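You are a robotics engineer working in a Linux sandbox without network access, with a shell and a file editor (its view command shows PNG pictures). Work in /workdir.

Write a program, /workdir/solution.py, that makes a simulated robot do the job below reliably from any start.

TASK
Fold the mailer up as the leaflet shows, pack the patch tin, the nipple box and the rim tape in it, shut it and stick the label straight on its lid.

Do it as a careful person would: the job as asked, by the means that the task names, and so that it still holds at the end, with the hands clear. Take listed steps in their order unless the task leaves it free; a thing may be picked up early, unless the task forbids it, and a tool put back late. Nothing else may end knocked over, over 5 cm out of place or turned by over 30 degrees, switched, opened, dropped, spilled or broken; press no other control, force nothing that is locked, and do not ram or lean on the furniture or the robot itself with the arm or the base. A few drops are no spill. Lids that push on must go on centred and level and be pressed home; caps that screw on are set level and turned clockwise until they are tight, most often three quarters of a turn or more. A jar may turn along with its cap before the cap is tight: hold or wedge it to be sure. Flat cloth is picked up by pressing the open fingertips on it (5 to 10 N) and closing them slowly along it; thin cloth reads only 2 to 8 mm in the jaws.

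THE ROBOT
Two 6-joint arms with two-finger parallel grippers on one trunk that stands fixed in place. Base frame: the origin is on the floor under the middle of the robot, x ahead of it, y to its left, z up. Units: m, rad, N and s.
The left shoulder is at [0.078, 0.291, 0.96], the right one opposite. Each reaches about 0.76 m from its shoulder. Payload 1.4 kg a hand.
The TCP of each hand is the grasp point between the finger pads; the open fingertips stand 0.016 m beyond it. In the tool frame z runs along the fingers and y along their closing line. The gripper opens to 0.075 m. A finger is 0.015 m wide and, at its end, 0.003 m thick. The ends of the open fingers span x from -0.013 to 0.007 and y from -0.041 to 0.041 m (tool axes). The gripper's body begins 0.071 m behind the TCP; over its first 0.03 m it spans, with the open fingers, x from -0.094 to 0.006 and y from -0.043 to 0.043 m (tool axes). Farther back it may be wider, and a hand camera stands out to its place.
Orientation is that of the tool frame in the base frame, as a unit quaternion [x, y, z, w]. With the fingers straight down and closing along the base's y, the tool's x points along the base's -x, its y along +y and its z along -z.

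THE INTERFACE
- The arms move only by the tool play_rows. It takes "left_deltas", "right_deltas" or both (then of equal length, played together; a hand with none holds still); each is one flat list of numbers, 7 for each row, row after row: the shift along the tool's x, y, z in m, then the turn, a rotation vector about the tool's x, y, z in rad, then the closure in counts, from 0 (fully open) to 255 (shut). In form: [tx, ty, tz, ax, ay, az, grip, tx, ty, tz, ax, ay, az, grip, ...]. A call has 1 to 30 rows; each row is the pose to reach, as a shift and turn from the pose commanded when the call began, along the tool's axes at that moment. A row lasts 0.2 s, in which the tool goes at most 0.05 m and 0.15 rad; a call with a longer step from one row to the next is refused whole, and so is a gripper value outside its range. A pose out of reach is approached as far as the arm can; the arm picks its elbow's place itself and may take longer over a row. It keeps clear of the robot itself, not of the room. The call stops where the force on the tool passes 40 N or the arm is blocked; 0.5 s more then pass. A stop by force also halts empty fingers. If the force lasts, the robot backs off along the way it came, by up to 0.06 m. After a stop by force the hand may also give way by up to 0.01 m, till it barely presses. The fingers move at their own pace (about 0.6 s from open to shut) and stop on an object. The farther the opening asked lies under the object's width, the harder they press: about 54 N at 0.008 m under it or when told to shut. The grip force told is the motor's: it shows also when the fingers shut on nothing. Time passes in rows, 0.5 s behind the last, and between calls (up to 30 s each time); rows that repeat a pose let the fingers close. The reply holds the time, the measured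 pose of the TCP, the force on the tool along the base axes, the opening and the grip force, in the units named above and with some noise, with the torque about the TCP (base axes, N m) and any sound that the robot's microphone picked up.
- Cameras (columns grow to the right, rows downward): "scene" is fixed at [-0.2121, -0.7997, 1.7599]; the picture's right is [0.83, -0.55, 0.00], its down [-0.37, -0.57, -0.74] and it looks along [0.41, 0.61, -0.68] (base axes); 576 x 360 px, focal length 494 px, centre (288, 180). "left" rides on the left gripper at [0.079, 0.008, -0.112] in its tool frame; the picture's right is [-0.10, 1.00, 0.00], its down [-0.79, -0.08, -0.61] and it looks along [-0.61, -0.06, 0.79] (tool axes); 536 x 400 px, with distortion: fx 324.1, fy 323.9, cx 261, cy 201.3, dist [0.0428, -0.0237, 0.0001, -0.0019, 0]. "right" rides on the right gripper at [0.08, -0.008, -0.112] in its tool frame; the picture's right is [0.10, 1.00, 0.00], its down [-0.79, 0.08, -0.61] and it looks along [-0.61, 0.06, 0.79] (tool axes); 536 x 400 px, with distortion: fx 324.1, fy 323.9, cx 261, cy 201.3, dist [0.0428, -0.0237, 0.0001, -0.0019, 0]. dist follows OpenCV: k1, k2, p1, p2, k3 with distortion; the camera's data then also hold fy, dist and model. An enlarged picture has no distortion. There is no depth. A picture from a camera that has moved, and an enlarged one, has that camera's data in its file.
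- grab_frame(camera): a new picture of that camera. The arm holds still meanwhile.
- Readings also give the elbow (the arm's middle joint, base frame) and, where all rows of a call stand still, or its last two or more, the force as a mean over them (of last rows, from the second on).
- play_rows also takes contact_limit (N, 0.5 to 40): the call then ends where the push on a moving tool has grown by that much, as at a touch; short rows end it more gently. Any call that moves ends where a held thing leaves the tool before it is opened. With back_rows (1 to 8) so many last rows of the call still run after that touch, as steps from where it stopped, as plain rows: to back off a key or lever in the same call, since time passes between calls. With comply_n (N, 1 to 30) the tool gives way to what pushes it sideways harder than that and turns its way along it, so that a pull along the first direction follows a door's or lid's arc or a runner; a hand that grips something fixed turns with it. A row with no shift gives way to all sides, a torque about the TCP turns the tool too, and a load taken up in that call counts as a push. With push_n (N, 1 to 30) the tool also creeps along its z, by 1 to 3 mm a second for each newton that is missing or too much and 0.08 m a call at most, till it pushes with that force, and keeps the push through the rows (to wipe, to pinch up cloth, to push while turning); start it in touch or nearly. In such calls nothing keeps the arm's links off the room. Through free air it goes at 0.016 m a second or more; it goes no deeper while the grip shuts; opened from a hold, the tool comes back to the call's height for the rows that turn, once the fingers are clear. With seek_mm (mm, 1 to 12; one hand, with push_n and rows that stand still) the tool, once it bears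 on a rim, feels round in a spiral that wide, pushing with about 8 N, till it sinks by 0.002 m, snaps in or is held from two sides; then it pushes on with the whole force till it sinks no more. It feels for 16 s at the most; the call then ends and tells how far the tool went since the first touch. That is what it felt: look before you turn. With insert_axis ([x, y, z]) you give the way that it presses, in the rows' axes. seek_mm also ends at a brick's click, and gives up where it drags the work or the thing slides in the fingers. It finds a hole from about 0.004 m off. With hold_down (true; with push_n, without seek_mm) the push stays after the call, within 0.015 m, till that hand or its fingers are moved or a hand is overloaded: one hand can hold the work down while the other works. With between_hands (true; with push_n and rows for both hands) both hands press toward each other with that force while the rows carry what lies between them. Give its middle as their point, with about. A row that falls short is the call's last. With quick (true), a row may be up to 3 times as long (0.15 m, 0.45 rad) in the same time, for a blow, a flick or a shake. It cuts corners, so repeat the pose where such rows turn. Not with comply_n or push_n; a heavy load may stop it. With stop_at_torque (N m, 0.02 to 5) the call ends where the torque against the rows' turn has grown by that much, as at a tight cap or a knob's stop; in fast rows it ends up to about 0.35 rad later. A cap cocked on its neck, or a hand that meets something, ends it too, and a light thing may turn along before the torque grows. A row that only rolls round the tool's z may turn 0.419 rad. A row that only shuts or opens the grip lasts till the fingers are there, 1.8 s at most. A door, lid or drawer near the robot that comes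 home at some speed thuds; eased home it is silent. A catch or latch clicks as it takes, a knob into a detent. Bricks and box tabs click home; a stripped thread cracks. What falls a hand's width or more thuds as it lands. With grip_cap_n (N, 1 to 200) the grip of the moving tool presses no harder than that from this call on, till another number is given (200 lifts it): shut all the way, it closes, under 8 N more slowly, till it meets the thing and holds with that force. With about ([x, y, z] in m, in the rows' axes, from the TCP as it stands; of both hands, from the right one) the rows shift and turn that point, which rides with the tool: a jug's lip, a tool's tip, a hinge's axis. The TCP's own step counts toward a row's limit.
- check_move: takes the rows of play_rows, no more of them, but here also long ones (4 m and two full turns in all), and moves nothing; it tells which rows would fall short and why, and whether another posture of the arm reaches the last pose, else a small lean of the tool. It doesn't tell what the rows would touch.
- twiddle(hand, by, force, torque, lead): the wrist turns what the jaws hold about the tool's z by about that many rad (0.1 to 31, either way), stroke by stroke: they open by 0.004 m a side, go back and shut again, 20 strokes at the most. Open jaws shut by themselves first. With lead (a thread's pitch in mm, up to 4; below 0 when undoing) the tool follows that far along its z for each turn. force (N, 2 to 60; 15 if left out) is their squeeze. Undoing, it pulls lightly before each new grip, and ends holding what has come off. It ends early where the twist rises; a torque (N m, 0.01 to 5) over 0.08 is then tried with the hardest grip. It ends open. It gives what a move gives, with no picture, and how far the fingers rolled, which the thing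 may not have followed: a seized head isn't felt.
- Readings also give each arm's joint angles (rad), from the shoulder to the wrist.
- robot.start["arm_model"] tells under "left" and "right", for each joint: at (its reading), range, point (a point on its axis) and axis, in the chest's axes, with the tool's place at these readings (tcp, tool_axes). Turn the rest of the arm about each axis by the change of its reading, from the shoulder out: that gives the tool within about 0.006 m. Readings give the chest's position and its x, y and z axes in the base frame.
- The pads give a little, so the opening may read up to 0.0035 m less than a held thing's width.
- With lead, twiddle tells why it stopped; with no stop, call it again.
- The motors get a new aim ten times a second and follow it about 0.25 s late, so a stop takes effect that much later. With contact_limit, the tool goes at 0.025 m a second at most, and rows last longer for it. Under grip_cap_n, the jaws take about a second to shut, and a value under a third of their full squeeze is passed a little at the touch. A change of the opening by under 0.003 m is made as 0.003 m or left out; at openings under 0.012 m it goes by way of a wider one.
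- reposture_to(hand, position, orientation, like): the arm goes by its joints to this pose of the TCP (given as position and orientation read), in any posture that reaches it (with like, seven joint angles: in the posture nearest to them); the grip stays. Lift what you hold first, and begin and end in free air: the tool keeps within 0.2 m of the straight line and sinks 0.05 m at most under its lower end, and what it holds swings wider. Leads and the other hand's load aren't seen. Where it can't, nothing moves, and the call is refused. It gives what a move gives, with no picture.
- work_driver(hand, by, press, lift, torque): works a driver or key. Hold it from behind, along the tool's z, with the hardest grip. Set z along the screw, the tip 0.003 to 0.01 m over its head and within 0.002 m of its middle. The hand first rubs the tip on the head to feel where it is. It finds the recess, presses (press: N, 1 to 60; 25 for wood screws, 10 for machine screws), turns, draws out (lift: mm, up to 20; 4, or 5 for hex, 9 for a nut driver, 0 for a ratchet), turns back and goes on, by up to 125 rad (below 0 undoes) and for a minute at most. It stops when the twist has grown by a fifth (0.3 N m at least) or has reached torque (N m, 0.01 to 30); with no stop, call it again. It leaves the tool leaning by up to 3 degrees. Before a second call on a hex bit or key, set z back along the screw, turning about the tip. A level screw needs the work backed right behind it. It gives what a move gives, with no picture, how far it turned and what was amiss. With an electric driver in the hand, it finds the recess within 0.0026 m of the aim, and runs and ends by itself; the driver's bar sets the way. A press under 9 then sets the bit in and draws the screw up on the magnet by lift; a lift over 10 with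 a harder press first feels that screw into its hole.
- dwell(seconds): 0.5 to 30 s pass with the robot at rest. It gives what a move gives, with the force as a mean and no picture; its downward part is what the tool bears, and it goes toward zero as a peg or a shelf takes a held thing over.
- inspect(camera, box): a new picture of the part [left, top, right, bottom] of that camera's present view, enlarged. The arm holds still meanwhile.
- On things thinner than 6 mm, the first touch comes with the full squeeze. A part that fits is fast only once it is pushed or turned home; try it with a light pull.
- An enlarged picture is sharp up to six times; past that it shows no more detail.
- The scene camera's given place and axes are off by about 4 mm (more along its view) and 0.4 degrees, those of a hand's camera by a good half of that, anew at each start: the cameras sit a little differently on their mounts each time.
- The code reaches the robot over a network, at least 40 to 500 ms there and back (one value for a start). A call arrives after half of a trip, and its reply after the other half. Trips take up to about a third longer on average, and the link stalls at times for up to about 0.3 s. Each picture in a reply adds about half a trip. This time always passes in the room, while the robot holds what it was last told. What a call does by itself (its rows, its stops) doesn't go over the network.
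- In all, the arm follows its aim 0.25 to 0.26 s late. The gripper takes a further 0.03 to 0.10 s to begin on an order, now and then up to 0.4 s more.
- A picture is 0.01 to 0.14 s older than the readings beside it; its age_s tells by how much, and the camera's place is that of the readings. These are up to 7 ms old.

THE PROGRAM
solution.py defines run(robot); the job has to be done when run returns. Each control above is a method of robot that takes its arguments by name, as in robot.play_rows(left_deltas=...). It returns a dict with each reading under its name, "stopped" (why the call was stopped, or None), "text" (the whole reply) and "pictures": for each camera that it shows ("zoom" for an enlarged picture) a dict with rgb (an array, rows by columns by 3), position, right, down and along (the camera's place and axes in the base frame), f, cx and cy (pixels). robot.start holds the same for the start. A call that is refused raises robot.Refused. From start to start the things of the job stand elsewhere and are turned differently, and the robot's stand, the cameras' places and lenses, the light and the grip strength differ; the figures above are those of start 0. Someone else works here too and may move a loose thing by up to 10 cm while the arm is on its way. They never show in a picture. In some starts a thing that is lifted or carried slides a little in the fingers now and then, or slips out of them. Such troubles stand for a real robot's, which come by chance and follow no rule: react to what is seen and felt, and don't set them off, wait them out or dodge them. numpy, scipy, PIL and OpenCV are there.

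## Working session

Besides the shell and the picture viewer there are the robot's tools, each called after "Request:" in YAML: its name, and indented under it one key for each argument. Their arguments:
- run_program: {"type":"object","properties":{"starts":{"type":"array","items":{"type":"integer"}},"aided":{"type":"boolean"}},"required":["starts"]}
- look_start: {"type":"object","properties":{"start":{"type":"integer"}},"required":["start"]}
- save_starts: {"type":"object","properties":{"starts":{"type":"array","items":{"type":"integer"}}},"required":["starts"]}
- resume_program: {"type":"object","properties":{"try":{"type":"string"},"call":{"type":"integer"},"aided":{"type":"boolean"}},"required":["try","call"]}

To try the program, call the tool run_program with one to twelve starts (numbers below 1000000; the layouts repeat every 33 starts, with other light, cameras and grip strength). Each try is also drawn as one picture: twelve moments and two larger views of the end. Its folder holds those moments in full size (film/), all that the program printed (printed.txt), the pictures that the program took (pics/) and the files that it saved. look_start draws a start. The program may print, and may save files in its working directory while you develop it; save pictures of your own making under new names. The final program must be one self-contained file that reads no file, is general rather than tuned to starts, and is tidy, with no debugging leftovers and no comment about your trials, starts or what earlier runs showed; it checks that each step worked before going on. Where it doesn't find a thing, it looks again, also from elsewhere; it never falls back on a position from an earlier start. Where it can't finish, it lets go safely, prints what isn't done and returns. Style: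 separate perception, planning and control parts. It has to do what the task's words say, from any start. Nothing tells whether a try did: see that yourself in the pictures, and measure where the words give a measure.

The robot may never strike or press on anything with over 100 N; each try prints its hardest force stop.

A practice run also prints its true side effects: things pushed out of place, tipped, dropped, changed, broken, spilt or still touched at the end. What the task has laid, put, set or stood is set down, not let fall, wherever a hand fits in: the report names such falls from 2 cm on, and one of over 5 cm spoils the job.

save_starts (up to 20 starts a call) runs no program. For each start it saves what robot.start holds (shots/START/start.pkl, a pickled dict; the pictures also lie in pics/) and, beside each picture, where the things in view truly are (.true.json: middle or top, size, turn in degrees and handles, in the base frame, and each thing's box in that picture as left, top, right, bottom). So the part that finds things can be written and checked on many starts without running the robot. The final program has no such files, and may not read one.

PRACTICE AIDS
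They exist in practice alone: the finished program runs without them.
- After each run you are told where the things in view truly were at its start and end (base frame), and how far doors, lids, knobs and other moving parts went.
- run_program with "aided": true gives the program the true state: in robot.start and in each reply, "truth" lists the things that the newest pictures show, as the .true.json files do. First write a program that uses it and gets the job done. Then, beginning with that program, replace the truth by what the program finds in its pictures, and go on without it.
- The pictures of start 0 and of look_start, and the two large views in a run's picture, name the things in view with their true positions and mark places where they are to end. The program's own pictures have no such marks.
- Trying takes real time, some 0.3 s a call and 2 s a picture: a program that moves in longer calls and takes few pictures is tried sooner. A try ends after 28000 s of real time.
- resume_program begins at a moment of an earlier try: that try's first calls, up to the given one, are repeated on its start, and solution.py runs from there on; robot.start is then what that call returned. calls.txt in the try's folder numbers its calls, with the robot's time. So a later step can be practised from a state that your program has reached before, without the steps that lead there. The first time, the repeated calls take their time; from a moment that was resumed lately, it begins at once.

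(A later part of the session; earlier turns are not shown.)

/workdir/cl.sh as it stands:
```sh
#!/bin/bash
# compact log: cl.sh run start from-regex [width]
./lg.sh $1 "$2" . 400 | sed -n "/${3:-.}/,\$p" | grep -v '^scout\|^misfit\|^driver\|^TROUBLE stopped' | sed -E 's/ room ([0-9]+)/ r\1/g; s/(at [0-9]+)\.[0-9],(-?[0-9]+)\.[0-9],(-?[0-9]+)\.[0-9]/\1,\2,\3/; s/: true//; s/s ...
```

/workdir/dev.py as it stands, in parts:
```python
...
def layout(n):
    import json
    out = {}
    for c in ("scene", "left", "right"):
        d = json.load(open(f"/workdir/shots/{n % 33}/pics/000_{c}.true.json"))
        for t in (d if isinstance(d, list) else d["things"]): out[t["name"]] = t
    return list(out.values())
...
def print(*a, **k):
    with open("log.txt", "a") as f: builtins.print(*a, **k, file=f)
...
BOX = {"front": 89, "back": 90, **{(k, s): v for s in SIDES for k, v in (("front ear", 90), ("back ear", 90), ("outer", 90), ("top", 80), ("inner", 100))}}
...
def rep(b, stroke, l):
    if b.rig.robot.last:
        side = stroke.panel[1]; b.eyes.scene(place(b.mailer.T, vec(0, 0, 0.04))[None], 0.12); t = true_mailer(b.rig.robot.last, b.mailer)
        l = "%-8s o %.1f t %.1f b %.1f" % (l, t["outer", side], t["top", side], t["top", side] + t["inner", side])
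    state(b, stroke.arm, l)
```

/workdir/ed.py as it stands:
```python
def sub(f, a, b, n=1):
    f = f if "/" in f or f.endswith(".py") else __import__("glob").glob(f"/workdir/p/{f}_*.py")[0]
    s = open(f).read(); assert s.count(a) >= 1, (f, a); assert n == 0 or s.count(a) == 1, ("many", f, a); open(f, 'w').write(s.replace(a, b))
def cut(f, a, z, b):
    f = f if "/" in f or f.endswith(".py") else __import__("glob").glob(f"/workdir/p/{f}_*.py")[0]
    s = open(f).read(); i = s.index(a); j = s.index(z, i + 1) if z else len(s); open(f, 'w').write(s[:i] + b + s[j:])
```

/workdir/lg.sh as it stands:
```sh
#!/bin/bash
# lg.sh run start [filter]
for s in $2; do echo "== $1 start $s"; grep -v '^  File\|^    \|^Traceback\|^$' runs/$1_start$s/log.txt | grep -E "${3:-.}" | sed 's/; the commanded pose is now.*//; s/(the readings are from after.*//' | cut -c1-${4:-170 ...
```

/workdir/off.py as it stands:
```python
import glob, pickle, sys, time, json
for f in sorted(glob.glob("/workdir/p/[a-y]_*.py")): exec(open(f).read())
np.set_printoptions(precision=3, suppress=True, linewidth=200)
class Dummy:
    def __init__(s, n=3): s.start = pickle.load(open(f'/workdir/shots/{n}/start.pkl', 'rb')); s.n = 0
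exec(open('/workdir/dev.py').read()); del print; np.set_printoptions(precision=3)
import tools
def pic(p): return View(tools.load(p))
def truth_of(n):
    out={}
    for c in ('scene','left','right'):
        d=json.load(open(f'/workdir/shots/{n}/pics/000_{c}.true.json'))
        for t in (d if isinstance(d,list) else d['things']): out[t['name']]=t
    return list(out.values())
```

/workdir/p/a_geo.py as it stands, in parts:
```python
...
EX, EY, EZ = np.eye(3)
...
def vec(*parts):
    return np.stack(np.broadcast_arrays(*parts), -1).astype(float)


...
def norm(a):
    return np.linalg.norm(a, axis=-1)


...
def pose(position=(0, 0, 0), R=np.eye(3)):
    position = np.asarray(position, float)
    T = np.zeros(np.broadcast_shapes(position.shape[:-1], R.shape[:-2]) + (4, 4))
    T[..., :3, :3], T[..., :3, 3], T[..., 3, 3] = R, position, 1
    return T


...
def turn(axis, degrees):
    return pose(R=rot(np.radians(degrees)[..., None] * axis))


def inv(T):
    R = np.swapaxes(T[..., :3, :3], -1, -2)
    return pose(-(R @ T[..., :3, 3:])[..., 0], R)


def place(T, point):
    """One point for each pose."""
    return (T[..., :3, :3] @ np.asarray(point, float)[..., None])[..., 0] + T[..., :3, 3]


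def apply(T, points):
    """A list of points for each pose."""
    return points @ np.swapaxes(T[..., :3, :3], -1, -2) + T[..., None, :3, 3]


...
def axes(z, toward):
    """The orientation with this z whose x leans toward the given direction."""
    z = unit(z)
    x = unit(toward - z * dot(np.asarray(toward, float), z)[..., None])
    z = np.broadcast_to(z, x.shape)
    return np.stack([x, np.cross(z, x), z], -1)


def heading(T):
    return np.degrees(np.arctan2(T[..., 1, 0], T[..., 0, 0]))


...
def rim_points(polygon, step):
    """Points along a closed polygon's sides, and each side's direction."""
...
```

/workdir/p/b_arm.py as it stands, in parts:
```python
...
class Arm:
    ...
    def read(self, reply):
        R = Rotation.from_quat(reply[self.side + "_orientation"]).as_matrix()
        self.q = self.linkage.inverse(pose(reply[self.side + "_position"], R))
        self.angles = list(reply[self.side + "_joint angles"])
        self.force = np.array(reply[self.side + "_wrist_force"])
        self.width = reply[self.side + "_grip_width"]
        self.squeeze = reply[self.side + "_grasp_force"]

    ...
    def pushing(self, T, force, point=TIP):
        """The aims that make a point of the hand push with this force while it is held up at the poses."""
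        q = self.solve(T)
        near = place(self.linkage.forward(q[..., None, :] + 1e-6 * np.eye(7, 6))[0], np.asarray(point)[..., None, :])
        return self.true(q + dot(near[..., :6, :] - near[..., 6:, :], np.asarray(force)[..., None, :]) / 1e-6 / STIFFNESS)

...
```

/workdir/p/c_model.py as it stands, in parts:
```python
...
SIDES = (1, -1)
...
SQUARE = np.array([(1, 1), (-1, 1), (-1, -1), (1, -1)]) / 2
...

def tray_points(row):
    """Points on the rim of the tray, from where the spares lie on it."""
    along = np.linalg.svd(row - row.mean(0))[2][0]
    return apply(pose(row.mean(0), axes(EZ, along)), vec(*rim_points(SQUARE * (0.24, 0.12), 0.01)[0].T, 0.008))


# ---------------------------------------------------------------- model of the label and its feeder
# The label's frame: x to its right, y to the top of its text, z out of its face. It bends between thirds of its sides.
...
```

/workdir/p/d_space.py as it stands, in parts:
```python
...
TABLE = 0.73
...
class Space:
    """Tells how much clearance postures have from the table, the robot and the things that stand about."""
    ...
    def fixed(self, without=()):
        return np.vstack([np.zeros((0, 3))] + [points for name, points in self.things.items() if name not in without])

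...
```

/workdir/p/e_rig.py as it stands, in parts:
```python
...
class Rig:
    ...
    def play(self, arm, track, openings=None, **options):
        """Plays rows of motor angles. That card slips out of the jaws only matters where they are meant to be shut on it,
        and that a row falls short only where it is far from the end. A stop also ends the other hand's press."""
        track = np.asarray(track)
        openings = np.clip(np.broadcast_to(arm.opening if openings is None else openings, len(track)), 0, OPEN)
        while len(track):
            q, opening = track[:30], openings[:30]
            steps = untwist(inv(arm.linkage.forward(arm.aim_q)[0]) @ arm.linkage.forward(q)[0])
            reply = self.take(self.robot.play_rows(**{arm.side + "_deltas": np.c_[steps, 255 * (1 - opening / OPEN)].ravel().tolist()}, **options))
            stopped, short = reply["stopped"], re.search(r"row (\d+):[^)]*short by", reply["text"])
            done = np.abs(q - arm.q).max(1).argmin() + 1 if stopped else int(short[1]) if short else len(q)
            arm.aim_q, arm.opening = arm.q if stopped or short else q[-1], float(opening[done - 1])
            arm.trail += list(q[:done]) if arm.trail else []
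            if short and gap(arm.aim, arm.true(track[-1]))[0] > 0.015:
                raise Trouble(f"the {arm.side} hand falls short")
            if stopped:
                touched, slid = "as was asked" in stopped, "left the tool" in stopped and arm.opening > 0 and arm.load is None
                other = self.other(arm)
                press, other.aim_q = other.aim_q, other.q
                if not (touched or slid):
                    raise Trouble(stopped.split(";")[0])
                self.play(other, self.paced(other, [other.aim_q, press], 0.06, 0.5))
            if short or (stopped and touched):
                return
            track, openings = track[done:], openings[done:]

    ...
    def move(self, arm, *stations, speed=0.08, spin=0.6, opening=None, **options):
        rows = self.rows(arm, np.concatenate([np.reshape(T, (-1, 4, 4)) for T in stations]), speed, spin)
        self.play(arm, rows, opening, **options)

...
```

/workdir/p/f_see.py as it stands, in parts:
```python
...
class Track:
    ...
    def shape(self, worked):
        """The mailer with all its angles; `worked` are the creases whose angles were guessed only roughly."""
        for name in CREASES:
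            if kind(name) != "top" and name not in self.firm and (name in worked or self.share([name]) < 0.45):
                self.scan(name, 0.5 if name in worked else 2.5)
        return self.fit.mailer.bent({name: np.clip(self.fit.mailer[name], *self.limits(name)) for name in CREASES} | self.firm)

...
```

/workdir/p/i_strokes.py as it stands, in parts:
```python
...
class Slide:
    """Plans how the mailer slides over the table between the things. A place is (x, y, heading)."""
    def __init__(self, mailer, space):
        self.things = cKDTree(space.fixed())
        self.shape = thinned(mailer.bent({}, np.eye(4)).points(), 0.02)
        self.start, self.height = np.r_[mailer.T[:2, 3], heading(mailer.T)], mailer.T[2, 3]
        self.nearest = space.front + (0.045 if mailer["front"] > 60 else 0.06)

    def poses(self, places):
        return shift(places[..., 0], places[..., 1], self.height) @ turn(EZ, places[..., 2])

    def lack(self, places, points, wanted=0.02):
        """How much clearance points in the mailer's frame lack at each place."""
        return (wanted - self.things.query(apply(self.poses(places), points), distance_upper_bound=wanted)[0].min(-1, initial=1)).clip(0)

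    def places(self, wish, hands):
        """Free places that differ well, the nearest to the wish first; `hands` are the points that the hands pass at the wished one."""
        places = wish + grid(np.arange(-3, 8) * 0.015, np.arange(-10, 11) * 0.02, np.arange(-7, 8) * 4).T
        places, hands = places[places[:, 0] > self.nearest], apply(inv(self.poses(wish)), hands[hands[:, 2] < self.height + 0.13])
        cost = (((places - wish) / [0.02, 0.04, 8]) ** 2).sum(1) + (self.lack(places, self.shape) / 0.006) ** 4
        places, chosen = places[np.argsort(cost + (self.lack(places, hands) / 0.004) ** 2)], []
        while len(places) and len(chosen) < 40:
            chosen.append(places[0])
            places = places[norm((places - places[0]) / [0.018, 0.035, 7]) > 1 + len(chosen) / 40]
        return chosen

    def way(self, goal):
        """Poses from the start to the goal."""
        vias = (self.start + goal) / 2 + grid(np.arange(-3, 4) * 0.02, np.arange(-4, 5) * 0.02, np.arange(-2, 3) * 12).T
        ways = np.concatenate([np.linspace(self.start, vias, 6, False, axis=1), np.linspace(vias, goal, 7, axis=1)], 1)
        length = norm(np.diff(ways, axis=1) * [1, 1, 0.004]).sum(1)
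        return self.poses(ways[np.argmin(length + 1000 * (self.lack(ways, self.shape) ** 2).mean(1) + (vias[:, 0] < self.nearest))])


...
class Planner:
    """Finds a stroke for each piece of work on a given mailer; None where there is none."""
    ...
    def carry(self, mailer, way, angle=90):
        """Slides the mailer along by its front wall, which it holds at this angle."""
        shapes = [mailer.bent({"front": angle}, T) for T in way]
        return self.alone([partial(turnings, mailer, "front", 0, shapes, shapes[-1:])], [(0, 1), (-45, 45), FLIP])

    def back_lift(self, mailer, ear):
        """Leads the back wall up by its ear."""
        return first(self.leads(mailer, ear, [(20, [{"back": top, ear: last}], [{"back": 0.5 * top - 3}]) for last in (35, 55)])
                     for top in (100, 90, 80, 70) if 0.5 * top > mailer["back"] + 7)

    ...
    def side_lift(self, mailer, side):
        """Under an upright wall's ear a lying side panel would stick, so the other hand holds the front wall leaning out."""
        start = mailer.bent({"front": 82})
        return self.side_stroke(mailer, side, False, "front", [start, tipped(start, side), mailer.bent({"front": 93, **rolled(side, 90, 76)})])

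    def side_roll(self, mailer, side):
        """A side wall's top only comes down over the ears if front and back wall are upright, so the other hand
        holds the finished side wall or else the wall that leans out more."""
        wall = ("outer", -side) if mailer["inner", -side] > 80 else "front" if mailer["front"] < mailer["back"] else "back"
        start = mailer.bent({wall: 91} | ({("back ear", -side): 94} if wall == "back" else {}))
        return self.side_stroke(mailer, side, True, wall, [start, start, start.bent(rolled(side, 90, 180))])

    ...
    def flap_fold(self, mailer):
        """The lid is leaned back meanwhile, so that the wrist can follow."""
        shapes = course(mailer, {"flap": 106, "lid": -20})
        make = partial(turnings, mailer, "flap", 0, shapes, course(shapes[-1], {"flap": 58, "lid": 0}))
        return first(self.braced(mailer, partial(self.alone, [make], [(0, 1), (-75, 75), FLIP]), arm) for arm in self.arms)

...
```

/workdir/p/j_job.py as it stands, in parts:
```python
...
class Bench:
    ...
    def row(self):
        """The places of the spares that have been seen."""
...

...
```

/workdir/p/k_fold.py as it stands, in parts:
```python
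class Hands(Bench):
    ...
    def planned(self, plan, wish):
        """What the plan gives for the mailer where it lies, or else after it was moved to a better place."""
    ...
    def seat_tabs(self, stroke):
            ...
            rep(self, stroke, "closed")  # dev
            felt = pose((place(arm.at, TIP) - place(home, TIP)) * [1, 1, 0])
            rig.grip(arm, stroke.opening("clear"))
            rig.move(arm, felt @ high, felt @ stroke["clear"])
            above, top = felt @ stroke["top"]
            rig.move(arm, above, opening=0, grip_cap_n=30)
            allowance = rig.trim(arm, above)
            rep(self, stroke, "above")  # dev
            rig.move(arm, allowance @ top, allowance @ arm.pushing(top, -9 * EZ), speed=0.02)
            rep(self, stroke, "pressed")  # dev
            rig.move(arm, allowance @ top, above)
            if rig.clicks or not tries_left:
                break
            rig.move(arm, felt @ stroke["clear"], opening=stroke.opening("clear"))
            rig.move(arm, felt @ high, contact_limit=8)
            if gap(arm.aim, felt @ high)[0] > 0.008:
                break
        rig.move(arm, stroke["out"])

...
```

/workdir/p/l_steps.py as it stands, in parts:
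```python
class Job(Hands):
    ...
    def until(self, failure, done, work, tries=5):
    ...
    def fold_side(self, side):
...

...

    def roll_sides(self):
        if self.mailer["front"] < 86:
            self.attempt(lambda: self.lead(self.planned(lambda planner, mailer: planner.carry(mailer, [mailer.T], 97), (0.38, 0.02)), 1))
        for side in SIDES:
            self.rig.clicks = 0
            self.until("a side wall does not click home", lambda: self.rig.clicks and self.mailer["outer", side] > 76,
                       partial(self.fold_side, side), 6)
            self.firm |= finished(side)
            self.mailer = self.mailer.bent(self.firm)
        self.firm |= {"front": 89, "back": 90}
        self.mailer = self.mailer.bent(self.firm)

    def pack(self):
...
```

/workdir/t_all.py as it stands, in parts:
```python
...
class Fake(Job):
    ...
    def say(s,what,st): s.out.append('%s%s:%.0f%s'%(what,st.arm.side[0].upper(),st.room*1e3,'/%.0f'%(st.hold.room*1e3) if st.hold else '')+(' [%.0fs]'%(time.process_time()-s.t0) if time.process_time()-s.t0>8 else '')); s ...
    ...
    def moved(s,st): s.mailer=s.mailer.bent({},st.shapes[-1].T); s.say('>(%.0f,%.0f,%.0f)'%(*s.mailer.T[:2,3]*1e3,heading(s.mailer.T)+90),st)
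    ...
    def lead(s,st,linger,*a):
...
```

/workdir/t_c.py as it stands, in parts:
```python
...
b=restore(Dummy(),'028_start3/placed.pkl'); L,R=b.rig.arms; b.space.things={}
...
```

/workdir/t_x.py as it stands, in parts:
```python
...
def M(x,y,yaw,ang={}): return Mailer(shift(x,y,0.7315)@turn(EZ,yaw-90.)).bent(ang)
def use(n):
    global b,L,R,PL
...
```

```bash
cd /workdir && ./cl.sh 096 57 '.' 130 | grep -E '^==|^shove|^lead.* at |^locate|^transfer|TROUBLE|^tuck|^peel' | cut -c1-90; grep -E '^scout' runs/096_start57/log.txt | cut -c1-100; sed -n 1,147p p/j_job.py
```

```text
== 096 start 57
== raise_front
== raise_back
lead left front [0.726,18,0.237] r18 at 300,90,-8 
== turn_ears_in
lead left front [0.52,40,0.625] r17 at 355,80,-12 
lead left front [0.561,-0.523,0.54] r38 at 400,120,0 
== raise_sides
lead left front [0.55,18,0.549] r36 at 380,-20,0 
== roll_sides
== pack
locate rim tape [ 420.3 -202.8] 0 0.89
transfer right None [319,0.0,41,-0.275,-9] r11 
locate rim tape [419.8 -50.6] 0 0.91
locate nipple box [ 378. -261.2] 143 0.49
transfer right None [252,-0.0,14,5,-3] r9 
locate nipple box [387.5 -97.9] -175 0.24
locate nipple box [369.3 -50.4] 94 0.57
locate patch tin [ 341.3 -323.9] 152 0.52
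transfer right None [62,0.001,31,0.68,13] r11 
locate patch tin [394.9 12.2] -177 0.83
== crease_lid
lead left front [0.72,13,0.816] r19 at 415,-130,0 
== shut
locate label [335.2 487.6] -84 0.81
tuck right lid [0.0,15,-0.615] r14 
== stick_label
locate label [335.3 487. ] -84 0.80
peel left None [54,0.017,0.007,-0.495,18,25,7,39] r7 | right lid [50,-0.225,0.215] r16 
== DONE
scout rim tape [(array([ 418.4, -197.2]), 0.88), (array([ 417.9, -201.4]), 1.82), (array([ 419.5, -2
scout nipple box [(array([ 377. , -260.9]), 1.72)]
scout patch tin [(array([ 341.1, -317.4]), 0.8), (array([ 342.3, -325.4]), 1.53)]
scout label [(array([334.9, 481.7]), 0.7), (array([335.5, 488. ]), 1.55), (array([335.6, 489.1]), 1.

# ---------------------------------------------------------------- the job

class Bench:
    """What is known of the bench, and the moves and looks that all steps share."""

    def __init__(self, robot):
        self.rig = Rig(robot)
        self.eyes = Eyes(self.rig)
        self.space = Space(TABLE)
        self.planner = Planner(self.space, self.rig.arms)
        self.mailer = self.label = self.holder = None
        self.firm, self.spares = {}, spares()

    def others(self, arm):
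        """Points on the other arm and on what it carries."""
        other = self.rig.other(arm)
        return np.vstack([arm_points(other, other.aim_q, other.opening)] + ([] if other.load is None else [apply(other.aim, other.load)]))

    def obstacles(self):
        return np.vstack([self.space.fixed()] + ([self.mailer.points()] if self.mailer else []))

    def go(self, arm, T, opening=None, insist=True):
        """Takes a hand through free air to a pose; if it insists, an idle hand that bars the way goes high up first."""
        route = partial(self.space.route, arm, arm.solve(T), max(arm.opening, opening or 0), self.obstacles())
        try:
            legs = route(self.others(arm))
        except Trouble:
            if not insist or self.holder not in (None, arm):
                raise
            self.rest(self.rig.other(arm), True)
            legs = route(self.others(arm))
        self.rig.swing(arm, legs, opening)

    def rest(self, arm, high=False):
        """Takes a hand out of the way: high up, or to where it sees the mailer."""
        eye = self.eyes.wide.T[:3, 3]
        T = rest_pose(arm, eye, MIDDLE) if high else watch_pose(self.space, arm, eye, self.mailer, self.others(arm))
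        distance, angle = gap(arm.aim, T)
        if distance > 0.03 or angle > 0.1:
            self.go(arm, T, insist=not high)
        self.rig.realign(arm)
        if arm.opening < 0.045:
            self.rig.grip(arm, OPEN)

    def rest_both(self, high=False):
        for arm in sorted(self.rig.arms, key=lambda arm: arm.aim[2, 3] + arm.sign * arm.aim[1, 3]):
            self.rest(arm, high)

    def track(self):
        views = [self.eyes.scene(self.mailer.points(), 0.04)] + [self.eyes.hand(arm) for arm in self.rig.arms]
        return Track(self.mailer, views, self.firm)

    def look(self, *worked):
        """Measures the mailer anew; `worked` are the creases that were bent since the last look."""
        lost = False
        for _ in range(4):
            self.rest_both(lost)
            track, guess = self.track(), self.mailer
            mailer = track.shape(CREASES if lost else worked)
            lost = track.share(PANELS) < 0.33
            if not lost:
                self.mailer = mailer
                if gap(mailer.T, guess.T)[0] < 0.035:
                    return
        raise Trouble("the mailer is lost from sight")

    def confirm(self):
        """Makes sure that the mailer still lies where it was seen."""
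        distance, angle = gap(self.track().fit.mailer.T, self.mailer.T)
        if distance > 0.012 or angle > 0.12:
            raise Trouble("the mailer has been moved")

    def seek_blank(self):
        """The flat blank as the scene camera sees it, and that view. Failing its own, a hand's view tells it where to look."""
        for arm in (None, *self.rig.arms):
            blank = Mailer(find_blank(self.eyes.hand(arm) if arm else self.eyes.scene(MIDDLE, 0.04)))
            wide = self.eyes.scene(blank.points(), 0.04)
            fit = Fit(blank, [wide], doubts(0.03, 4), (25, 16, 10, 6, 4, 3, 2, 2))
            if fit.found.sum() > 0.4 * fit.expected.sum():
                return fit.mailer, wide
        raise Trouble("the mailer's blank is not in sight")

    def calibrate(self, blank):
        """Finds both arms' errors from how the hands see the blank in many postures; gives the blank's true pose."""
        arms, T = self.rig.arms, blank.T
        sightings, fingertips = {arm: [] for arm in arms}, {}
        for arm in arms:
            tips = []
            for viewpoint in survey_poses(self.space, arm, blank.T, self.others(arm), 7):
                self.go(arm, viewpoint, OPEN)
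                view = self.eyes.hand(arm)
                seen = sight_blank(view, blank.bent({}, T), len(sightings[arm]) < 3)
                tips.append(sight_fingertips(view, arm.mount))
                fingertips[arm] = np.ma.median(np.ma.masked_invalid(tips), 0).filled(np.nan)
                if seen:
                    sightings[arm].append((view, *seen))
                    T = adjust(arms, sightings, fingertips, T)
            self.rest(arm, True)
        return T if all(len(found) > 3 for found in sightings.values()) else None

    def survey(self):
        """Finds the blank and, from how the cameras see it, the errors of both arms and of the scene camera."""
        self.rest_both(True)
        blank, _ = self.seek_blank()
        for _ in range(3):
            before, T = blank.T, self.calibrate(blank)
            blank, wide = self.seek_blank()
            if T is not None and gap(before, blank.T)[0] < 0.004:
                self.mailer = Mailer(T)
                self.space.front = self.mailer.points()[:, 0].min()
                return self.eyes.correct_scene(wide, Fit(self.mailer, [wide], doubts(), (20, 14, 9, 6, 4, 3, 2, 2)).cameras[0])
            for arm in self.rig.arms:
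                arm.errors = arm.usual_errors()
        raise Trouble("the hands' cameras do not make the blank out")

    def scout(self):
        """Looks over both sides of the table for the spares, the label and what else must not be touched."""
        views, found = [], {name: [] for name in PATTERNS}
        for arm in self.rig.arms:
            middle = vec(0.44, 0.35 * arm.sign, TABLE)
            side = [self.eyes.scene(middle + grid((-0.24, 0.24), (-0.27, 0.27), (0, 0.1)).T)]
            for y in (0.24, 0.4, 0.58):
                self.go(arm, scout_pose(self.space, arm, vec(0.42, y * arm.sign, TABLE), self.obstacles(), self.others(arm)), OPEN)
                side.append(self.eyes.hand(arm))
            self.rest(arm, True)
            for (name, pattern), view in itertools.product(PATTERNS.items(), side):
                T, score = pattern.find([view], pattern.area(middle, (0.24, 0.28)))
                found[name] += [(score + (view is not side[0]), T)] * int(score > SURE)
            views += side
        self.scouted = views  # dev
        for name, candidates in found.items():
            print("scout", name, [(T[:2, 3] * 1000, round(float(score), 2)) for score, T in candidates])  # dev
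            if candidates:
                self.note(name, max(candidates, key=lambda pair: pair[0])[1])
        driver = find_driver(views)
        if driver is not None:
            self.space.things["driver"] = driver_points(driver)
        for name in PATTERNS:
            if not found[name]:
                self.locate(name, pose(self.row().mean(0)) if name in self.spares and len(self.row()) else None)
        self.space.things["tray"] = tray_points(self.row())

    def row(self):
        """The places of the spares that have been seen."""
        return np.array([spare.T[:3, 3] for spare in self.spares.values() if spare.T is not None])
```

View /workdir/runs/096_start57/film.png

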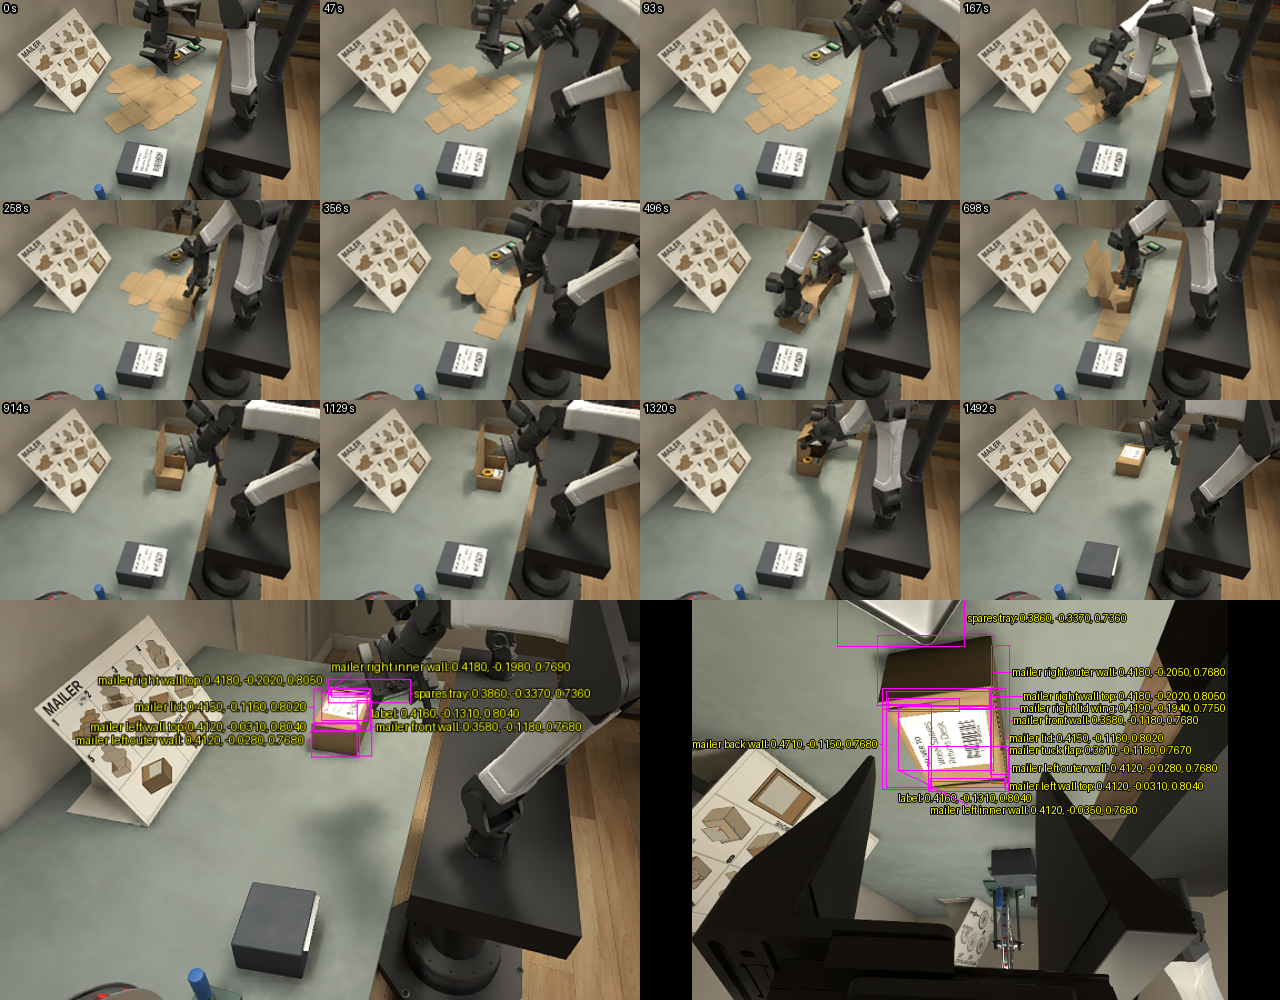

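```bash
cd /workdir && cat t_x.py; for s in 56 57 58 61 63 68 36 37 39 40; do echo -n "$s: "; sed -n '/== crease_lid/,/== stick/p' runs/096_start$s/log.txt | grep -E '^lead|^crimp|^tuck|TROUBLE' | sed -E 's/^lead \w+ front.* at ([0-9]+)\.[0-9],(-?[0-9]+)\.[0-9],(-?[0-9]+).*/go(\1,\2,\3)/; s/^(\w+) (l|r)\w+ (\w+) \[[^]]*\] room ([0-9]+).*/\1-\3:\4/' | tr '\n' ' '; echo; done; cat > t_tr.py <<'E'
exec(open('t_x.py').read())
out=[]
for n in range(33):
    L={t['name']:t for t in layout(n)}
    t=L.get('spares tray') or L['rim tape']; c=L.get('spares tray',L['nipple box'])['centre']
    P=apply(pose(c)@turn(EZ,t['yaw']),vec(*rim_points(SQUARE*(0.12,0.24),0.01)[0].T,0)); Q=P[(P[:,0]>0.32)&(P[:,0]<0.45)]
    out.append('%d:%.0f'%(n,Q[:,1].max()*1e3 if len(Q) else -999))
print(*out); print(L['spares tray'])
E
python3 t_tr.py
```

```text
__name__='x'; exec(open('/workdir/t_all.py').read())
src=open('/workdir/t_c.py').read(); exec(src[src.rindex('def why(make'):]); exec(src[src.index('def say('):src.index('def near(')])
def M(x,y,yaw,ang={}): return Mailer(shift(x,y,0.7315)@turn(EZ,yaw-90.)).bent(ang)
def use(n):
    global b,L,R,PL
    b=fake(n); L,R=b.rig.arms; PL=b.planner; return b
56: lead-wR:25 crimp-wR:18 lead-wL:20 crimp-wL:16 go(385,-110,0) lead-flap:16 tuck-lid:14 
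57: lead-wR:30 crimp-wR:18 lead-wL:25 crimp-wL:17 go(415,-130,0) lead-flap:9 tuck-lid:14 
58: lead-wR:19 crimp-wR:27 lead-wL:26 crimp-wL:16 go(385,-110,-8) lead-flap:7 tuck-lid:15 
61: lead-wR:30 crimp-wR:20 lead-wL:23 crimp-wL:17 go(400,-70,-4) go(385,-110,0) lead-flap:19 tuck-lid:15 
63: lead-wR:36 crimp-wR:21 lead-wL:22 crimp-wL:16 go(385,-150,0) lead-flap:17 tuck-lid:14 
68: lead-wR:30 crimp-wR:17 lead-wL:29 crimp-wL:17 go(385,-110,0) go(385,-150,0) lead-flap:14 tuck-lid:14 
36: lead-wR:21 crimp-wR:22 lead-wL:22 crimp-wL:16 go(385,-150,0) lead-flap:12 tuck-lid:14 
37: lead-wR:32 crimp-wR:26 lead-wL:25 crimp-wL:16 go(400,-90,0) lead-front:18 lead-flap:17 tuck-lid:15 
39: lead-wR:21 crimp-wR:18 lead-wL:30 crimp-wL:16 go(385,-150,0) lead-flap:13 tuck-lid:14 
40: lead-wR:23 crimp-wR:19 lead-wL:20 crimp-wL:16 go(370,-150,-4) lead-flap:12 tuck-lid:15 
0:-73 1:-124 2:-999 3:-999 4:-200 5:-272 6:-272 7:-191 8:-226 9:-390 10:-246 11:-999 12:-200 13:-318 14:-268 15:-275 16:-231 17:-304 18:-203 19:-279 20:-410 21:-199 22:-396 23:-314 24:-125 25:-207 26:-174 27:-288 28:-165 29:-198 30:-999 31:-140 32:-387Traceback (most recent call last):
  File "/workdir/t_tr.py", line 8, in <module>
    print(*out); print(L['spares tray'])
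                       ~^^^^^^^^^^^^^^^
KeyError: 'spares tray'
```

```bash
cd /workdir && sed -n '/^def fake/,/^def [a-z]*(/p' t_all.py | head -30; cat > t_fm.py <<'E'
exec(open('t_x.py').read())
use(24); P=Planner(Space(TABLE),b.rig.arms)
W={**BOX,('wing',1):85,('wing',-1):85}
for x in map(float,sys.argv[1:]):
  for yaw in (-16,0,16):
    out=[]
    for y in np.arange(-0.16,0.17,0.04):
        s=P.flap_fold(M(x,y,yaw,W)); out.append('%s%2.0f/%2.0f'%(s.arm.side[0],s.room*1e3,s.hold.room*1e3) if s else '   -  ')
    print(x,'%3d'%yaw,*out,flush=True)
E
(python3 t_fm.py 0.34 0.38 > /tmp/a.txt 2>&1 & python3 t_fm.py 0.42 0.46 > /tmp/b.txt 2>&1; wait); cat /tmp/a.txt /tmp/b.txt
```

```text
def fake(n):
    b=restore(Dummy(),"093_start22/s31.pkl"); b.__class__=Fake; b.out=[]; b.t0=time.process_time(); tr=truth_of(n)
    b.rig.wait=lambda s: None
    b.space=Space(TABLE); b.planner=Planner(b.space,b.rig.arms); b.firm={}; b.mailer=true_mailer(tr); b.mailer=Mailer(b.mailer.T)
    b.space.front=b.mailer.points()[:,0].min(); b.spares={s.name:s for s in true_spares(tr)}
    for s in b.spares.values(): b.note(s.name,s.top)
    b.note('label',true_label(tr)); b.space.things['tray']=tray_points(b.row())
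    d=driver_of(n)
    if d is not None: b.space.things['driver']=driver_points(d)
    return b
NAMES=["raise_front", "raise_back", "turn_ears_in", "raise_sides", "roll_sides", "pack", "crease_lid", "shut", "stick_label"]
if __name__=='__main__':
    for n in map(int,sys.argv[1:]):
        b=fake(n); t0=time.process_time()
        try:
            for name in NAMES: getattr(b,name)()
        except Trouble as e: b.out.append('FAIL %s %s'%(name,e))
        print(n,'%.0fs'%(time.process_time()-t0),' '.join(b.out),flush=True)
0.34 -16 l 8/ 7    -      -      -      -      -      -   r20/ 5    -  
0.34   0 l17/ 7    -      -      -      -      -      -      -   r26/ 4
0.34  16    -   l24/ 5    -      -      -      -      -   r 9/ 6 r 8/ 7
0.38 -16    -      -      -      -      -      -      -      -   r27/ 5
0.38   0 l21/ 7    -      -      -      -      -      -      -   r18/ 7
0.38  16 l18/ 5 l22/ 5    -      -      -      -      -      -      -  
0.42 -16    -      -      -      -      -      -   r19/ 7    -   r16/ 5
0.42   0 l 8/ 7 l14/ 7    -      -      -      -   r16/ 6 r14/ 7 r 8/ 7
0.42  16 l17/ 7 l16/ 7 l24/ 5    -      -      -      -      -      -  
0.46 -16    -      -      -      -      -   r20/ 5 r16/ 5 r17/ 7 r12/ 7
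0.46   0    -   l 5/ 7 l 8/ 7 l 7/ 7 l 5/ 5 r 9/ 7 r 7/ 7 r 5/ 7    -  
0.46  16 l14/ 7 l16/ 7 l16/ 5 l16/ 7    -      -      -      -      -  
```

```bash
cd /workdir && sed -n '1,/^def fake/p' t_all.py; grep -n "class Space" -A22 p/d_space.py
```

```text
import os; os.environ['OMP_NUM_THREADS']=os.environ['OPENBLAS_NUM_THREADS']='1'
exec(open('/workdir/off.py').read())
import re as _re
items=lambda b: None
def driver_of(n):
    for f in sorted(glob.glob(f'/workdir/runs/*_start*/log.txt'))[::-1]:
        if int(f.split('_start')[1].split('/')[0])%33==n:
            m=_re.search(r'^driver \[\s*(\S+)\s+(\S+)',open(f).read(),_re.M)
            if m: return vec(float(m[1])/1e3,float(m[2])/1e3,TABLE)
class Fake(Job):
    out=[]
    def say(s,what,st): s.out.append('%s%s:%.0f%s'%(what,st.arm.side[0].upper(),st.room*1e3,'/%.0f'%(st.hold.room*1e3) if st.hold else '')+(' [%.0fs]'%(time.process_time()-s.t0) if time.process_time()-s.t0>8 else '')); s.t0=time.process_time()
    def look(s,*a): pass
    def rest_both(s,*a,**k): pass
    def let_go(s): pass
    def attempt(s,work): work(); return ""
    def locate(s,name,last):
        if name!='label': s.spares[name].T=last; s.space.things[name]=s.spares[name].points()
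    def moved(s,st): s.mailer=s.mailer.bent({},st.shapes[-1].T); s.say('>(%.0f,%.0f,%.0f)'%(*s.mailer.T[:2,3]*1e3,heading(s.mailer.T)+90),st)
    def shove(s,st): s.moved(st)
    def pinch(s,st,m): s.mailer=s.mailer.bent({st.panel:25 if st.panel=='front' else 21}); s.say('p',st)
    def sweep(s,st,*a): s.mailer=s.mailer.bent({st.panel:87 if st.panel=='front' else 84}); s.say(tag(st.panel),st)
    def lead(s,st,linger,*a):
        if not linger: return s.moved(st)
        s.mailer=st.shapes[-1]; s.mailer=s.mailer.bent({st.panel:min(29,s.mailer[st.panel])} if 'ear' in kind(st.panel) else {}); s.say(tag(st.panel),st)
    def roll(s,st):
        side=st.panel[1]
        if 'home' in st.stages: s.rig.clicks=2; s.mailer=s.mailer.bent(finished(side))
        else: s.mailer=s.mailer.bent(rolled(side,44,30))
        s.say(('roll' if 'home' in st.stages else 'lift')+'(%s)'%tag(st.hold.panel),st)
    def crimp(s,st): s.mailer=s.mailer.bent({st.panel:87}); s.say('crimp',st)
    def tuck(s,st): s.mailer=s.mailer.bent(SHUT); s.say('tuck',st)
    def transfer(s,st,spare): s.say(spare.name.split()[1],st); return st['set'][0]@inv(st['pick'][0])@spare.T
    def stick_label(s):
        st=s.planner.labelling(s.mailer,s.label)
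        if not st: raise Trouble('no label way')
        s.say('label',st); s.say('rub',s.planner.rubbing(s.mailer,label_place(s.mailer)))
def fake(n):
76:class Space:
77-    """Tells how much clearance postures have from the table, the robot and the things that stand about."""
78-
79-    def __init__(self, table):
80-        self.table, self.front = table, 0.0
81-        self.things = {}
82-
83-    def fixed(self, without=()):
84-        return np.vstack([np.zeros((0, 3))] + [points for name, points in self.things.items() if name not in without])
85-
86-    def own_margin(self, arm, q, T, opening):
87-        """Clearance from the joints' limits, the table (but for the fingertips), the upper arm and the robot's stand.
88-        The robot guards its stand by the motors' readings, and as if the jaws were open."""
89-        local = np.vstack(hand_parts(opening))
90-        hand = apply(T, local)
91-        starts, ends = arm.linkage.bones(q)
92-        joints, shoulder, upper = ends[..., 2:, :], starts[..., :1, :], ends[..., :1, :] - starts[..., :1, :]
93-        along = (dot(hand - shoulder, upper) / dot(upper, upper)).clip(-0.2, 1)
94-        low = hand[..., 2] - self.table + np.interp(local[:, 2], [-0.04, -0.012, 0.016], [0, 0.01, 1])
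95-        guarded = apply(arm.linkage.forward(q)[0], np.vstack(hand_parts(OPEN)))
96-        hand_room = np.minimum.reduce([low, stand_distance(guarded), norm(hand - shoulder - along[..., None] * upper) - 0.056])
97-        joint_room = np.minimum(joints[..., 2] - self.table, stand_distance(joints)) - BONE_RADII[2:]
98-        return np.minimum.reduce([arm.linkage.room(q) * 0.12, hand_room.min(-1), joint_room.min(-1)])
```

```bash
cd /workdir && grep -h TROUBLE runs/09[56]_start*/log.txt | sed -E 's/row [0-9]+/row/; s/[0-9]+ N/N/; s/\(the readings.*//' | sort | uniq -c | sort -rn | cut -c1-150; grep -A3 '\[450\]' runs/096_start37/log.txt | cut -c1-250 | head -5; awk '$1>=439 && $1<=453' runs/096_start37/trace.txt | cut -c1-120
```

```text
     14 TROUBLE stopped in row (right hand): the force on the tool passed its limit at N 
      5 TROUBLE the right hand falls short
      4 TROUBLE the label is not in sight
      4 TROUBLE the fingers do not get round the nipple box
      3 TROUBLE the nipple box is not in the jaws
      3 TROUBLE the nipple box has been moved
      3 TROUBLE stopped in row (right hand): the held thing left the tool
      2 TROUBLE stopped in row (left hand): the held thing left the tool
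      1 TROUBLE the nipple box is not in sight
      1 TROUBLE the left hand falls short
      1 TROUBLE the label is not in the hand
      1 TROUBLE stopped in row (left hand): the force on the tool passed its limit at N 
  [450] stopped: stopped in row 2 (right hand): the held thing left the tool; the commanded pose is now the measured one
TROUBLE stopped in row 2 (right hand): the held thing left the tool
[461] t=857 s34: at 390.5,-18.4,4.6 front=88 back=91 feR=93 beR=84 wR=10 oR=89 tR=86 iR=87 feL=86 beL=91 oL=48 tL=12 iL=10 0.62 WRONG tR=69 iL=4 iR=109 tL=20
roll right iR [0.01, 30, 0.334] room 6 | left front [0.063, 23, 0.57] room 6 
439 [0.384, -0.015, 0.731] -83.0 0 feR=90 beL=90 iR=55 oR=90 tR=98 oL=46 feL=87 tL=20 beR=90 front=91
440 [0.383, -0.015, 0.731] -83.0 0 feR=90 beL=90 iR=55 oR=90 oL=46 tR=98 feL=87 tL=20 beR=90 front=91
441 [0.383, -0.015, 0.731] -83.0 0 feR=90 beL=90 iR=55 oR=90 oL=46 tR=98 feL=87 tL=20 beR=90 front=90
442 [0.381, -0.016, 0.733] -86.0 1 feR=90 beL=91 iR=104 oR=90 oL=46 tR=71 feL=84 tL=20 beR=90 iL=4
443 [0.38, -0.017, 0.732] -85.0 1 feR=90 beL=91 iR=104 oR=90 oL=46 tR=71 feL=84 tL=20 beR=90 iL=4
444 [0.38, -0.017, 0.732] -85.0 1 feR=90 beL=91 iR=103 oR=90 oL=46 tR=71 feL=84 tL=20 beR=90 iL=4
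445 [0.381, -0.017, 0.732] -85.0 0 feR=90 beL=91 iR=106 oR=90 oL=46 tR=70 feL=84 tL=20 beR=90 iL=4
446 [0.38, -0.018, 0.732] -85.0 0 feR=90 beL=91 iR=107 oR=90 oL=46 tR=70 feL=84 tL=20 beR=90 iL=4
447 [0.38, -0.017, 0.732] -86.0 0 feR=90 beL=91 iR=110 oR=90 tR=69 oL=46 feL=84 tL=20 beR=90 iL=4
448 [0.379, -0.018, 0.732] -86.0 0 feR=90 beL=91 iR=110 oR=90 tR=69 oL=46 feL=84 tL=20 beR=90 iL=4
449 [0.381, -0.018, 0.732] -85.0 0 feR=90 beL=90 iR=108 oR=90 oL=46 tR=70 feL=83 tL=20 beR=90 iL=4
450 [0.38, -0.018, 0.732] -85.0 0 feR=90 beL=91 iR=110 oR=90 oL=46 tR=70 feL=83 tL=20 beR=90 iL=4
451 [0.38, -0.018, 0.732] -85.0 0 beL=91 oL=46 feL=82 tL=20 tR=69 feR=90 iL=4 iR=109 oR=90 back=90
452 [0.38, -0.018, 0.731] -85.0 0 beL=86 oL=46 feL=82 tL=20 tR=69 feR=90 iL=4 iR=109 oR=90 back=90
453 [0.38, -0.018, 0.731] -85.0 0 feL=82 tR=69 feR=90 tL=20 iL=4 oL=46 iR=109 beL=86 oR=90 front=86
```

```bash
cd /workdir && grep -H -B2 TROUBLE runs/096_start{56,57,58,61,63,68,36,39,40}/log.txt | sed 's#runs/096_start##; s#/log.txt##' | tr -s ' ' | cut -c1-170; python3 - <<'E'
from ed import *
sub('e','''                touched, slid = "as was asked" in stopped, "left the tool" in stopped and arm.opening > 0 and arm.load is None
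                other = self.other(arm)
''','''                other = self.other(arm)
                named = other if f"({other.side} hand)" in stopped else arm
                touched, slid = "as was asked" in stopped, "left the tool" in stopped and named.opening > 0 and named.load is None
''')
sub('d','''        self.table, self.front = table, 0.0
''','''        self.table, self.front, self.tray = table, 0.0, None
''')
cut('c','def tray_points(row):','# ---------------------------------------------------------------- model of the label','''def tray_pose(row):
    """The tray's pose, from where the spares lie on it."""
    return pose(row.mean(0), axes(EZ, np.linalg.svd(row - row.mean(0))[2][0]))


TRAY = np.array([0.24, 0.12])
TRAY_RIM = vec(*rim_points(SQUARE * TRAY, 0.01)[0].T, 0.008)


''')
sub('j','''        self.space.things["tray"] = tray_points(self.row())
''','''        self.space.tray = tray_pose(self.row())
        self.space.things["tray"] = apply(self.space.tray, TRAY_RIM)
''')
sub('i','''        self.things = cKDTree(space.fixed())
''','''        self.things, self.tray = cKDTree(space.fixed()), space.tray
''')
sub('i','''    def places(self, wish, hands):''','''    def intrusion(self, places):
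        """By how much the mailer would push the tray aside at each place."""
        low = apply(inv(self.tray) @ self.poses(places), self.shape[self.shape[:, 2] < 0.015])
        return (TRAY / 2 - np.abs(low[..., :2])).min(-1).max(-1).clip(0)

    def trouble(self, places):
        return self.lack(places, self.shape) + self.intrusion(places) / 2

    def places(self, wish, hands):''')
sub('i','(self.lack(places, self.shape) / 0.006) ** 4','(self.crowding(places) / 0.006) ** 4')
sub('i','(self.lack(ways, self.shape) ** 2)','(self.crowding(ways) ** 2)')
sub('i','def trouble(self, places)','def crowding(self, places)')
sub('i','"front": 93, **rolled','"front": 92, **rolled')
sub('i','''holds the finished side wall or else the wall that leans out more."""
        wall = ("outer", -side) if mailer["inner", -side] > 80 else "front" if mailer["front"] < mailer["back"] else "back"''','''holds the finished side wall or else the back wall, which the lid weighs down."""
        wall = ("outer", -side) if mailer["inner", -side] > 80 else "back"''')
sub('i','''    def back_lift(self''','''    def square_front(self, mailer):
        return self.carry(mailer, [mailer.T], 92 if mailer["front"] < 91 else 89)

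    def back_lift(self''')
cut('l','    def roll_sides(self):','            self.firm |= finished','''    def roll_sides(self):
        def roll():
            """The inner wall lands on a front wall that leans in, and the ear of one that leans out keeps it from going home."""
            if not self.firm and (tried or not 88.5 < self.mailer["front"] < 92.5):
                self.lead(self.planned(Planner.square_front, (0.38, 0.02)), 1)
            tried.append(side)
            self.fold_side(side)

        for side in SIDES:
            self.rig.clicks, tried = 0, []
            self.until("a side wall does not click home", lambda: self.rig.clicks and self.mailer["outer", side] > 76, roll, 6)
''')
sub('k','''            rig.move(arm, allowance @ top, allowance @ arm.pushing(top, -9 * EZ), speed=0.02)
            rep(self, stroke, "pressed")  # dev
''','''            rig.move(arm, allowance @ top, speed=0.02)
            for force in (7, 9, 10.5, 12, 13.5, 15):
                if not rig.clicks and norm(arm.force) < 30:
                    rig.move(arm, allowance @ arm.pushing(top, -force * EZ), speed=0.02)
                    rep(self, stroke, "pressed")  # dev
''')
sub('t_all.py',"b.space.things['tray']=tray_points(b.row())","b.space.tray=tray_pose(b.row()); b.space.things['tray']=apply(b.space.tray,TRAY_RIM)")
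sub('t_all.py',"s.say('>(%.0f,%.0f,%.0f)'%(*s.mailer.T[:2,3]*1e3,heading(s.mailer.T)+90),st)","d=Slide(s.mailer,s.space).intrusion(np.array([[*m.T[:2,3],heading(m.T)] for m in st.shapes])).max(); s.say('>(%.0f,%.0f,%.0f)'%(*s.mailer.T[:2,3]*1e3,heading(s.mailer.T)+90)+('!%.0f'%(d*1e3) if d else ''),st)")
sub('t_all.py',"        if not linger: return s.moved(st)\n","        if not linger: return s.moved(st)\n        if st.panel=='front': return s.say('sq',st)\n")
E
(python3 t_all.py 0 24 28 > /tmp/a.txt 2>&1 & python3 t_all.py 1 31 26 > /tmp/b.txt 2>&1; wait); cat /tmp/a.txt /tmp/b.txt | sed -E 's/ \[[0-9]+s\]//g'
```

```text
57- [70] wait: true front=56 at 404.5,150.7,-33.0 
57- [71] stopped: stopped in row 2 (right hand): the held thing left the tool; the commanded pose is now the measured one
57:TROUBLE stopped in row 2 (right hand): the held thing left the tool
--
57- [156] wait: true front=90 feL=-31 beL=56 at 292.8,98.1,-7.1 
57- [157] stopped: stopped in row 2 (left hand): the held thing left the tool; the commanded pose is now the measured one
57:TROUBLE stopped in row 2 (left hand): the held thing left the tool
--
58- [209] STOP r tip [59.7 0.6 1.6] aim-at [-2.7 3.4 42.7] F [-0.9 -1.8 15.1] w 68.8 sq 0
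58- [210] STOP: true front=89 back=84 feR=-23 beR=-10 feL=-24 at 329.7,13.5,2.4 
58:TROUBLE the right hand falls short
--
61- [139] STOP r tip [-34.5 -62.9 58.7] aim-at [ -1.6 -79.9 -27.9] F [ 3.6 -5.2 4.3] w 0.0 sq 41
61- [140] STOP: true front=85 at 392.2,83.3,-2.1 
61:TROUBLE the right hand falls short
--
68- [260] STOP r tip [ 76.4 -29.3 2.1] aim-at [ 4.9 -9.7 -9.1] F [1.1 0.1 2.6] w 70.0 sq 0
68- [261] STOP: true front=88 back=79 feR=-22 beR=83 feL=13 beL=82 at 348.7,-8.4,-17.0 
68:TROUBLE stopped in row 25 (left hand): the force on the tool passed its limit at 41 N (the readings are from after the stop)
Still running in the background as job /tmp/bash_jobs.1000/93bf56d55495 (pid 10076).
```

```bash
cat /tmp/a.txt /tmp/b.txt | sed -E 's/ \[[0-9]+s\]//g'
```

```text
0 109s pL:16 frontR:16/17 >(330,70,4)L:20 pL:12 beLL:6 beLL:8 beLL:12 beLL:10/19 >(340,40,-8)L:36 beRR:7/19 feLL:10/11 feRR:6/21 lift(front)R:5/16 >(365,0,-8)L:26 lift(front)L:16/16 sqL:27 roll(beL)R:6/8 roll(oR)L:14/8 tapeR:12 boxR:8 >(345,30,-4)L:31 tinR:9 wRR:18/11 crimpR:17/16 wLL:21/7 crimpL:24/12 >(340,-170,-12)L:17 flapL:13/7 tuckR:14 labelL:9/12 rubR:39
24 172s pR:6 frontL:17/19 >(315,50,-16)L:18 pL:16 beLL:8 beLL:10 beLL:10 beLL:10/17 >(370,120,4)L:27 beRR:8/23 feLL:6/16 feRR:5/18 lift(front)R:11/16 >(380,0,0)L:37 lift(front)L:16/16 sqL:31 roll(beL)R:10/13 roll(oR)L:14/12 tapeR:11 boxR:8 tinR:10 wRR:31/10 crimpR:17/17 wLL:33/7 crimpL:17/17 >(460,-30,0)L:16 flapL:6/7 tuckR:10 labelL:7/17 rubR:16
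28 102s >(380,80,4)R:16 pL:16 frontR:16/16 >(330,90,4)L:22 pL:16 beLL:6 beLL:8 beLL:10 beLL:8/18 beRR:5/18 >(370,100,-8)L:40 feLL:11/17 feRR:6/22 lift(front)R:6/16 >(380,-20,0)L:30 lift(front)L:16/16 sqL:19 roll(beL)R:10/13 roll(oR)L:14/11 tapeR:11 boxR:8 tinR:10 wRR:36/12 crimpR:19/16 wLL:19/7 crimpL:16/16 >(430,-70,-4)L:17 flapL:7/7 tuckR:14 labelL:9/21 rubR:17
1 410s pL:8 frontL:18/22 >(300,30,-4)L:17 pL:8 beLL:6 beLL:8 beLL:11 beLL:10/16 >(370,140,8)R:16 beRR:7/19 feLL:7/20 feRR:6/17 lift(front)R:10/16 >(380,0,0)L:45 lift(front)L:16/17 sqL:30 roll(beL)R:10/12 roll(oR)L:14/12 tapeR:11 boxR:9 tinR:11 wRR:17/11 crimpR:18/16 wLL:33/7 crimpL:17/16 >(460,-10,0)L:22 >(415,-10,24)L:24 >(460,-10,0)L:21 flapL:5/7 tuckR:9 labelL:7/20 rubR:16
31 184s pL:23 frontR:17/22 >(315,70,4)L:29 pL:16 beLL:6 beLL:6 beLL:9/17 beRR:6/22 feLL:6/17 >(355,60,-4)L:20 feRR:7/19 lift(front)R:16/16 >(380,-20,0)L:25 lift(front)L:16/16 sqL:34 roll(beL)R:10/12 roll(oR)L:14/11 tapeR:11 boxR:8 tinR:10 wRR:21/12 crimpR:20/16 wLL:35/7 crimpL:17/12 FAIL crease_lid there is no place on the table where the hands reach the work
26 170s pL:23 frontR:24/20 >(330,70,8)L:29 pL:7 beLL:6 beLL:8 beLL:8/27 beRR:8/16 feLL:6/27 feRR:5/17 lift(front)R:9/16 >(380,-20,0)L:28 lift(front)L:16/16 sqL:29 roll(beL)R:10/13 roll(oR)L:14/11 tapeR:11 boxR:8 tinR:10 wRR:36/12 crimpR:18/16 wLL:18/7 crimpL:18/16 >(445,-70,0)L:23 flapL:12/7 tuckR:12 labelL:6/23 rubR:16
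```

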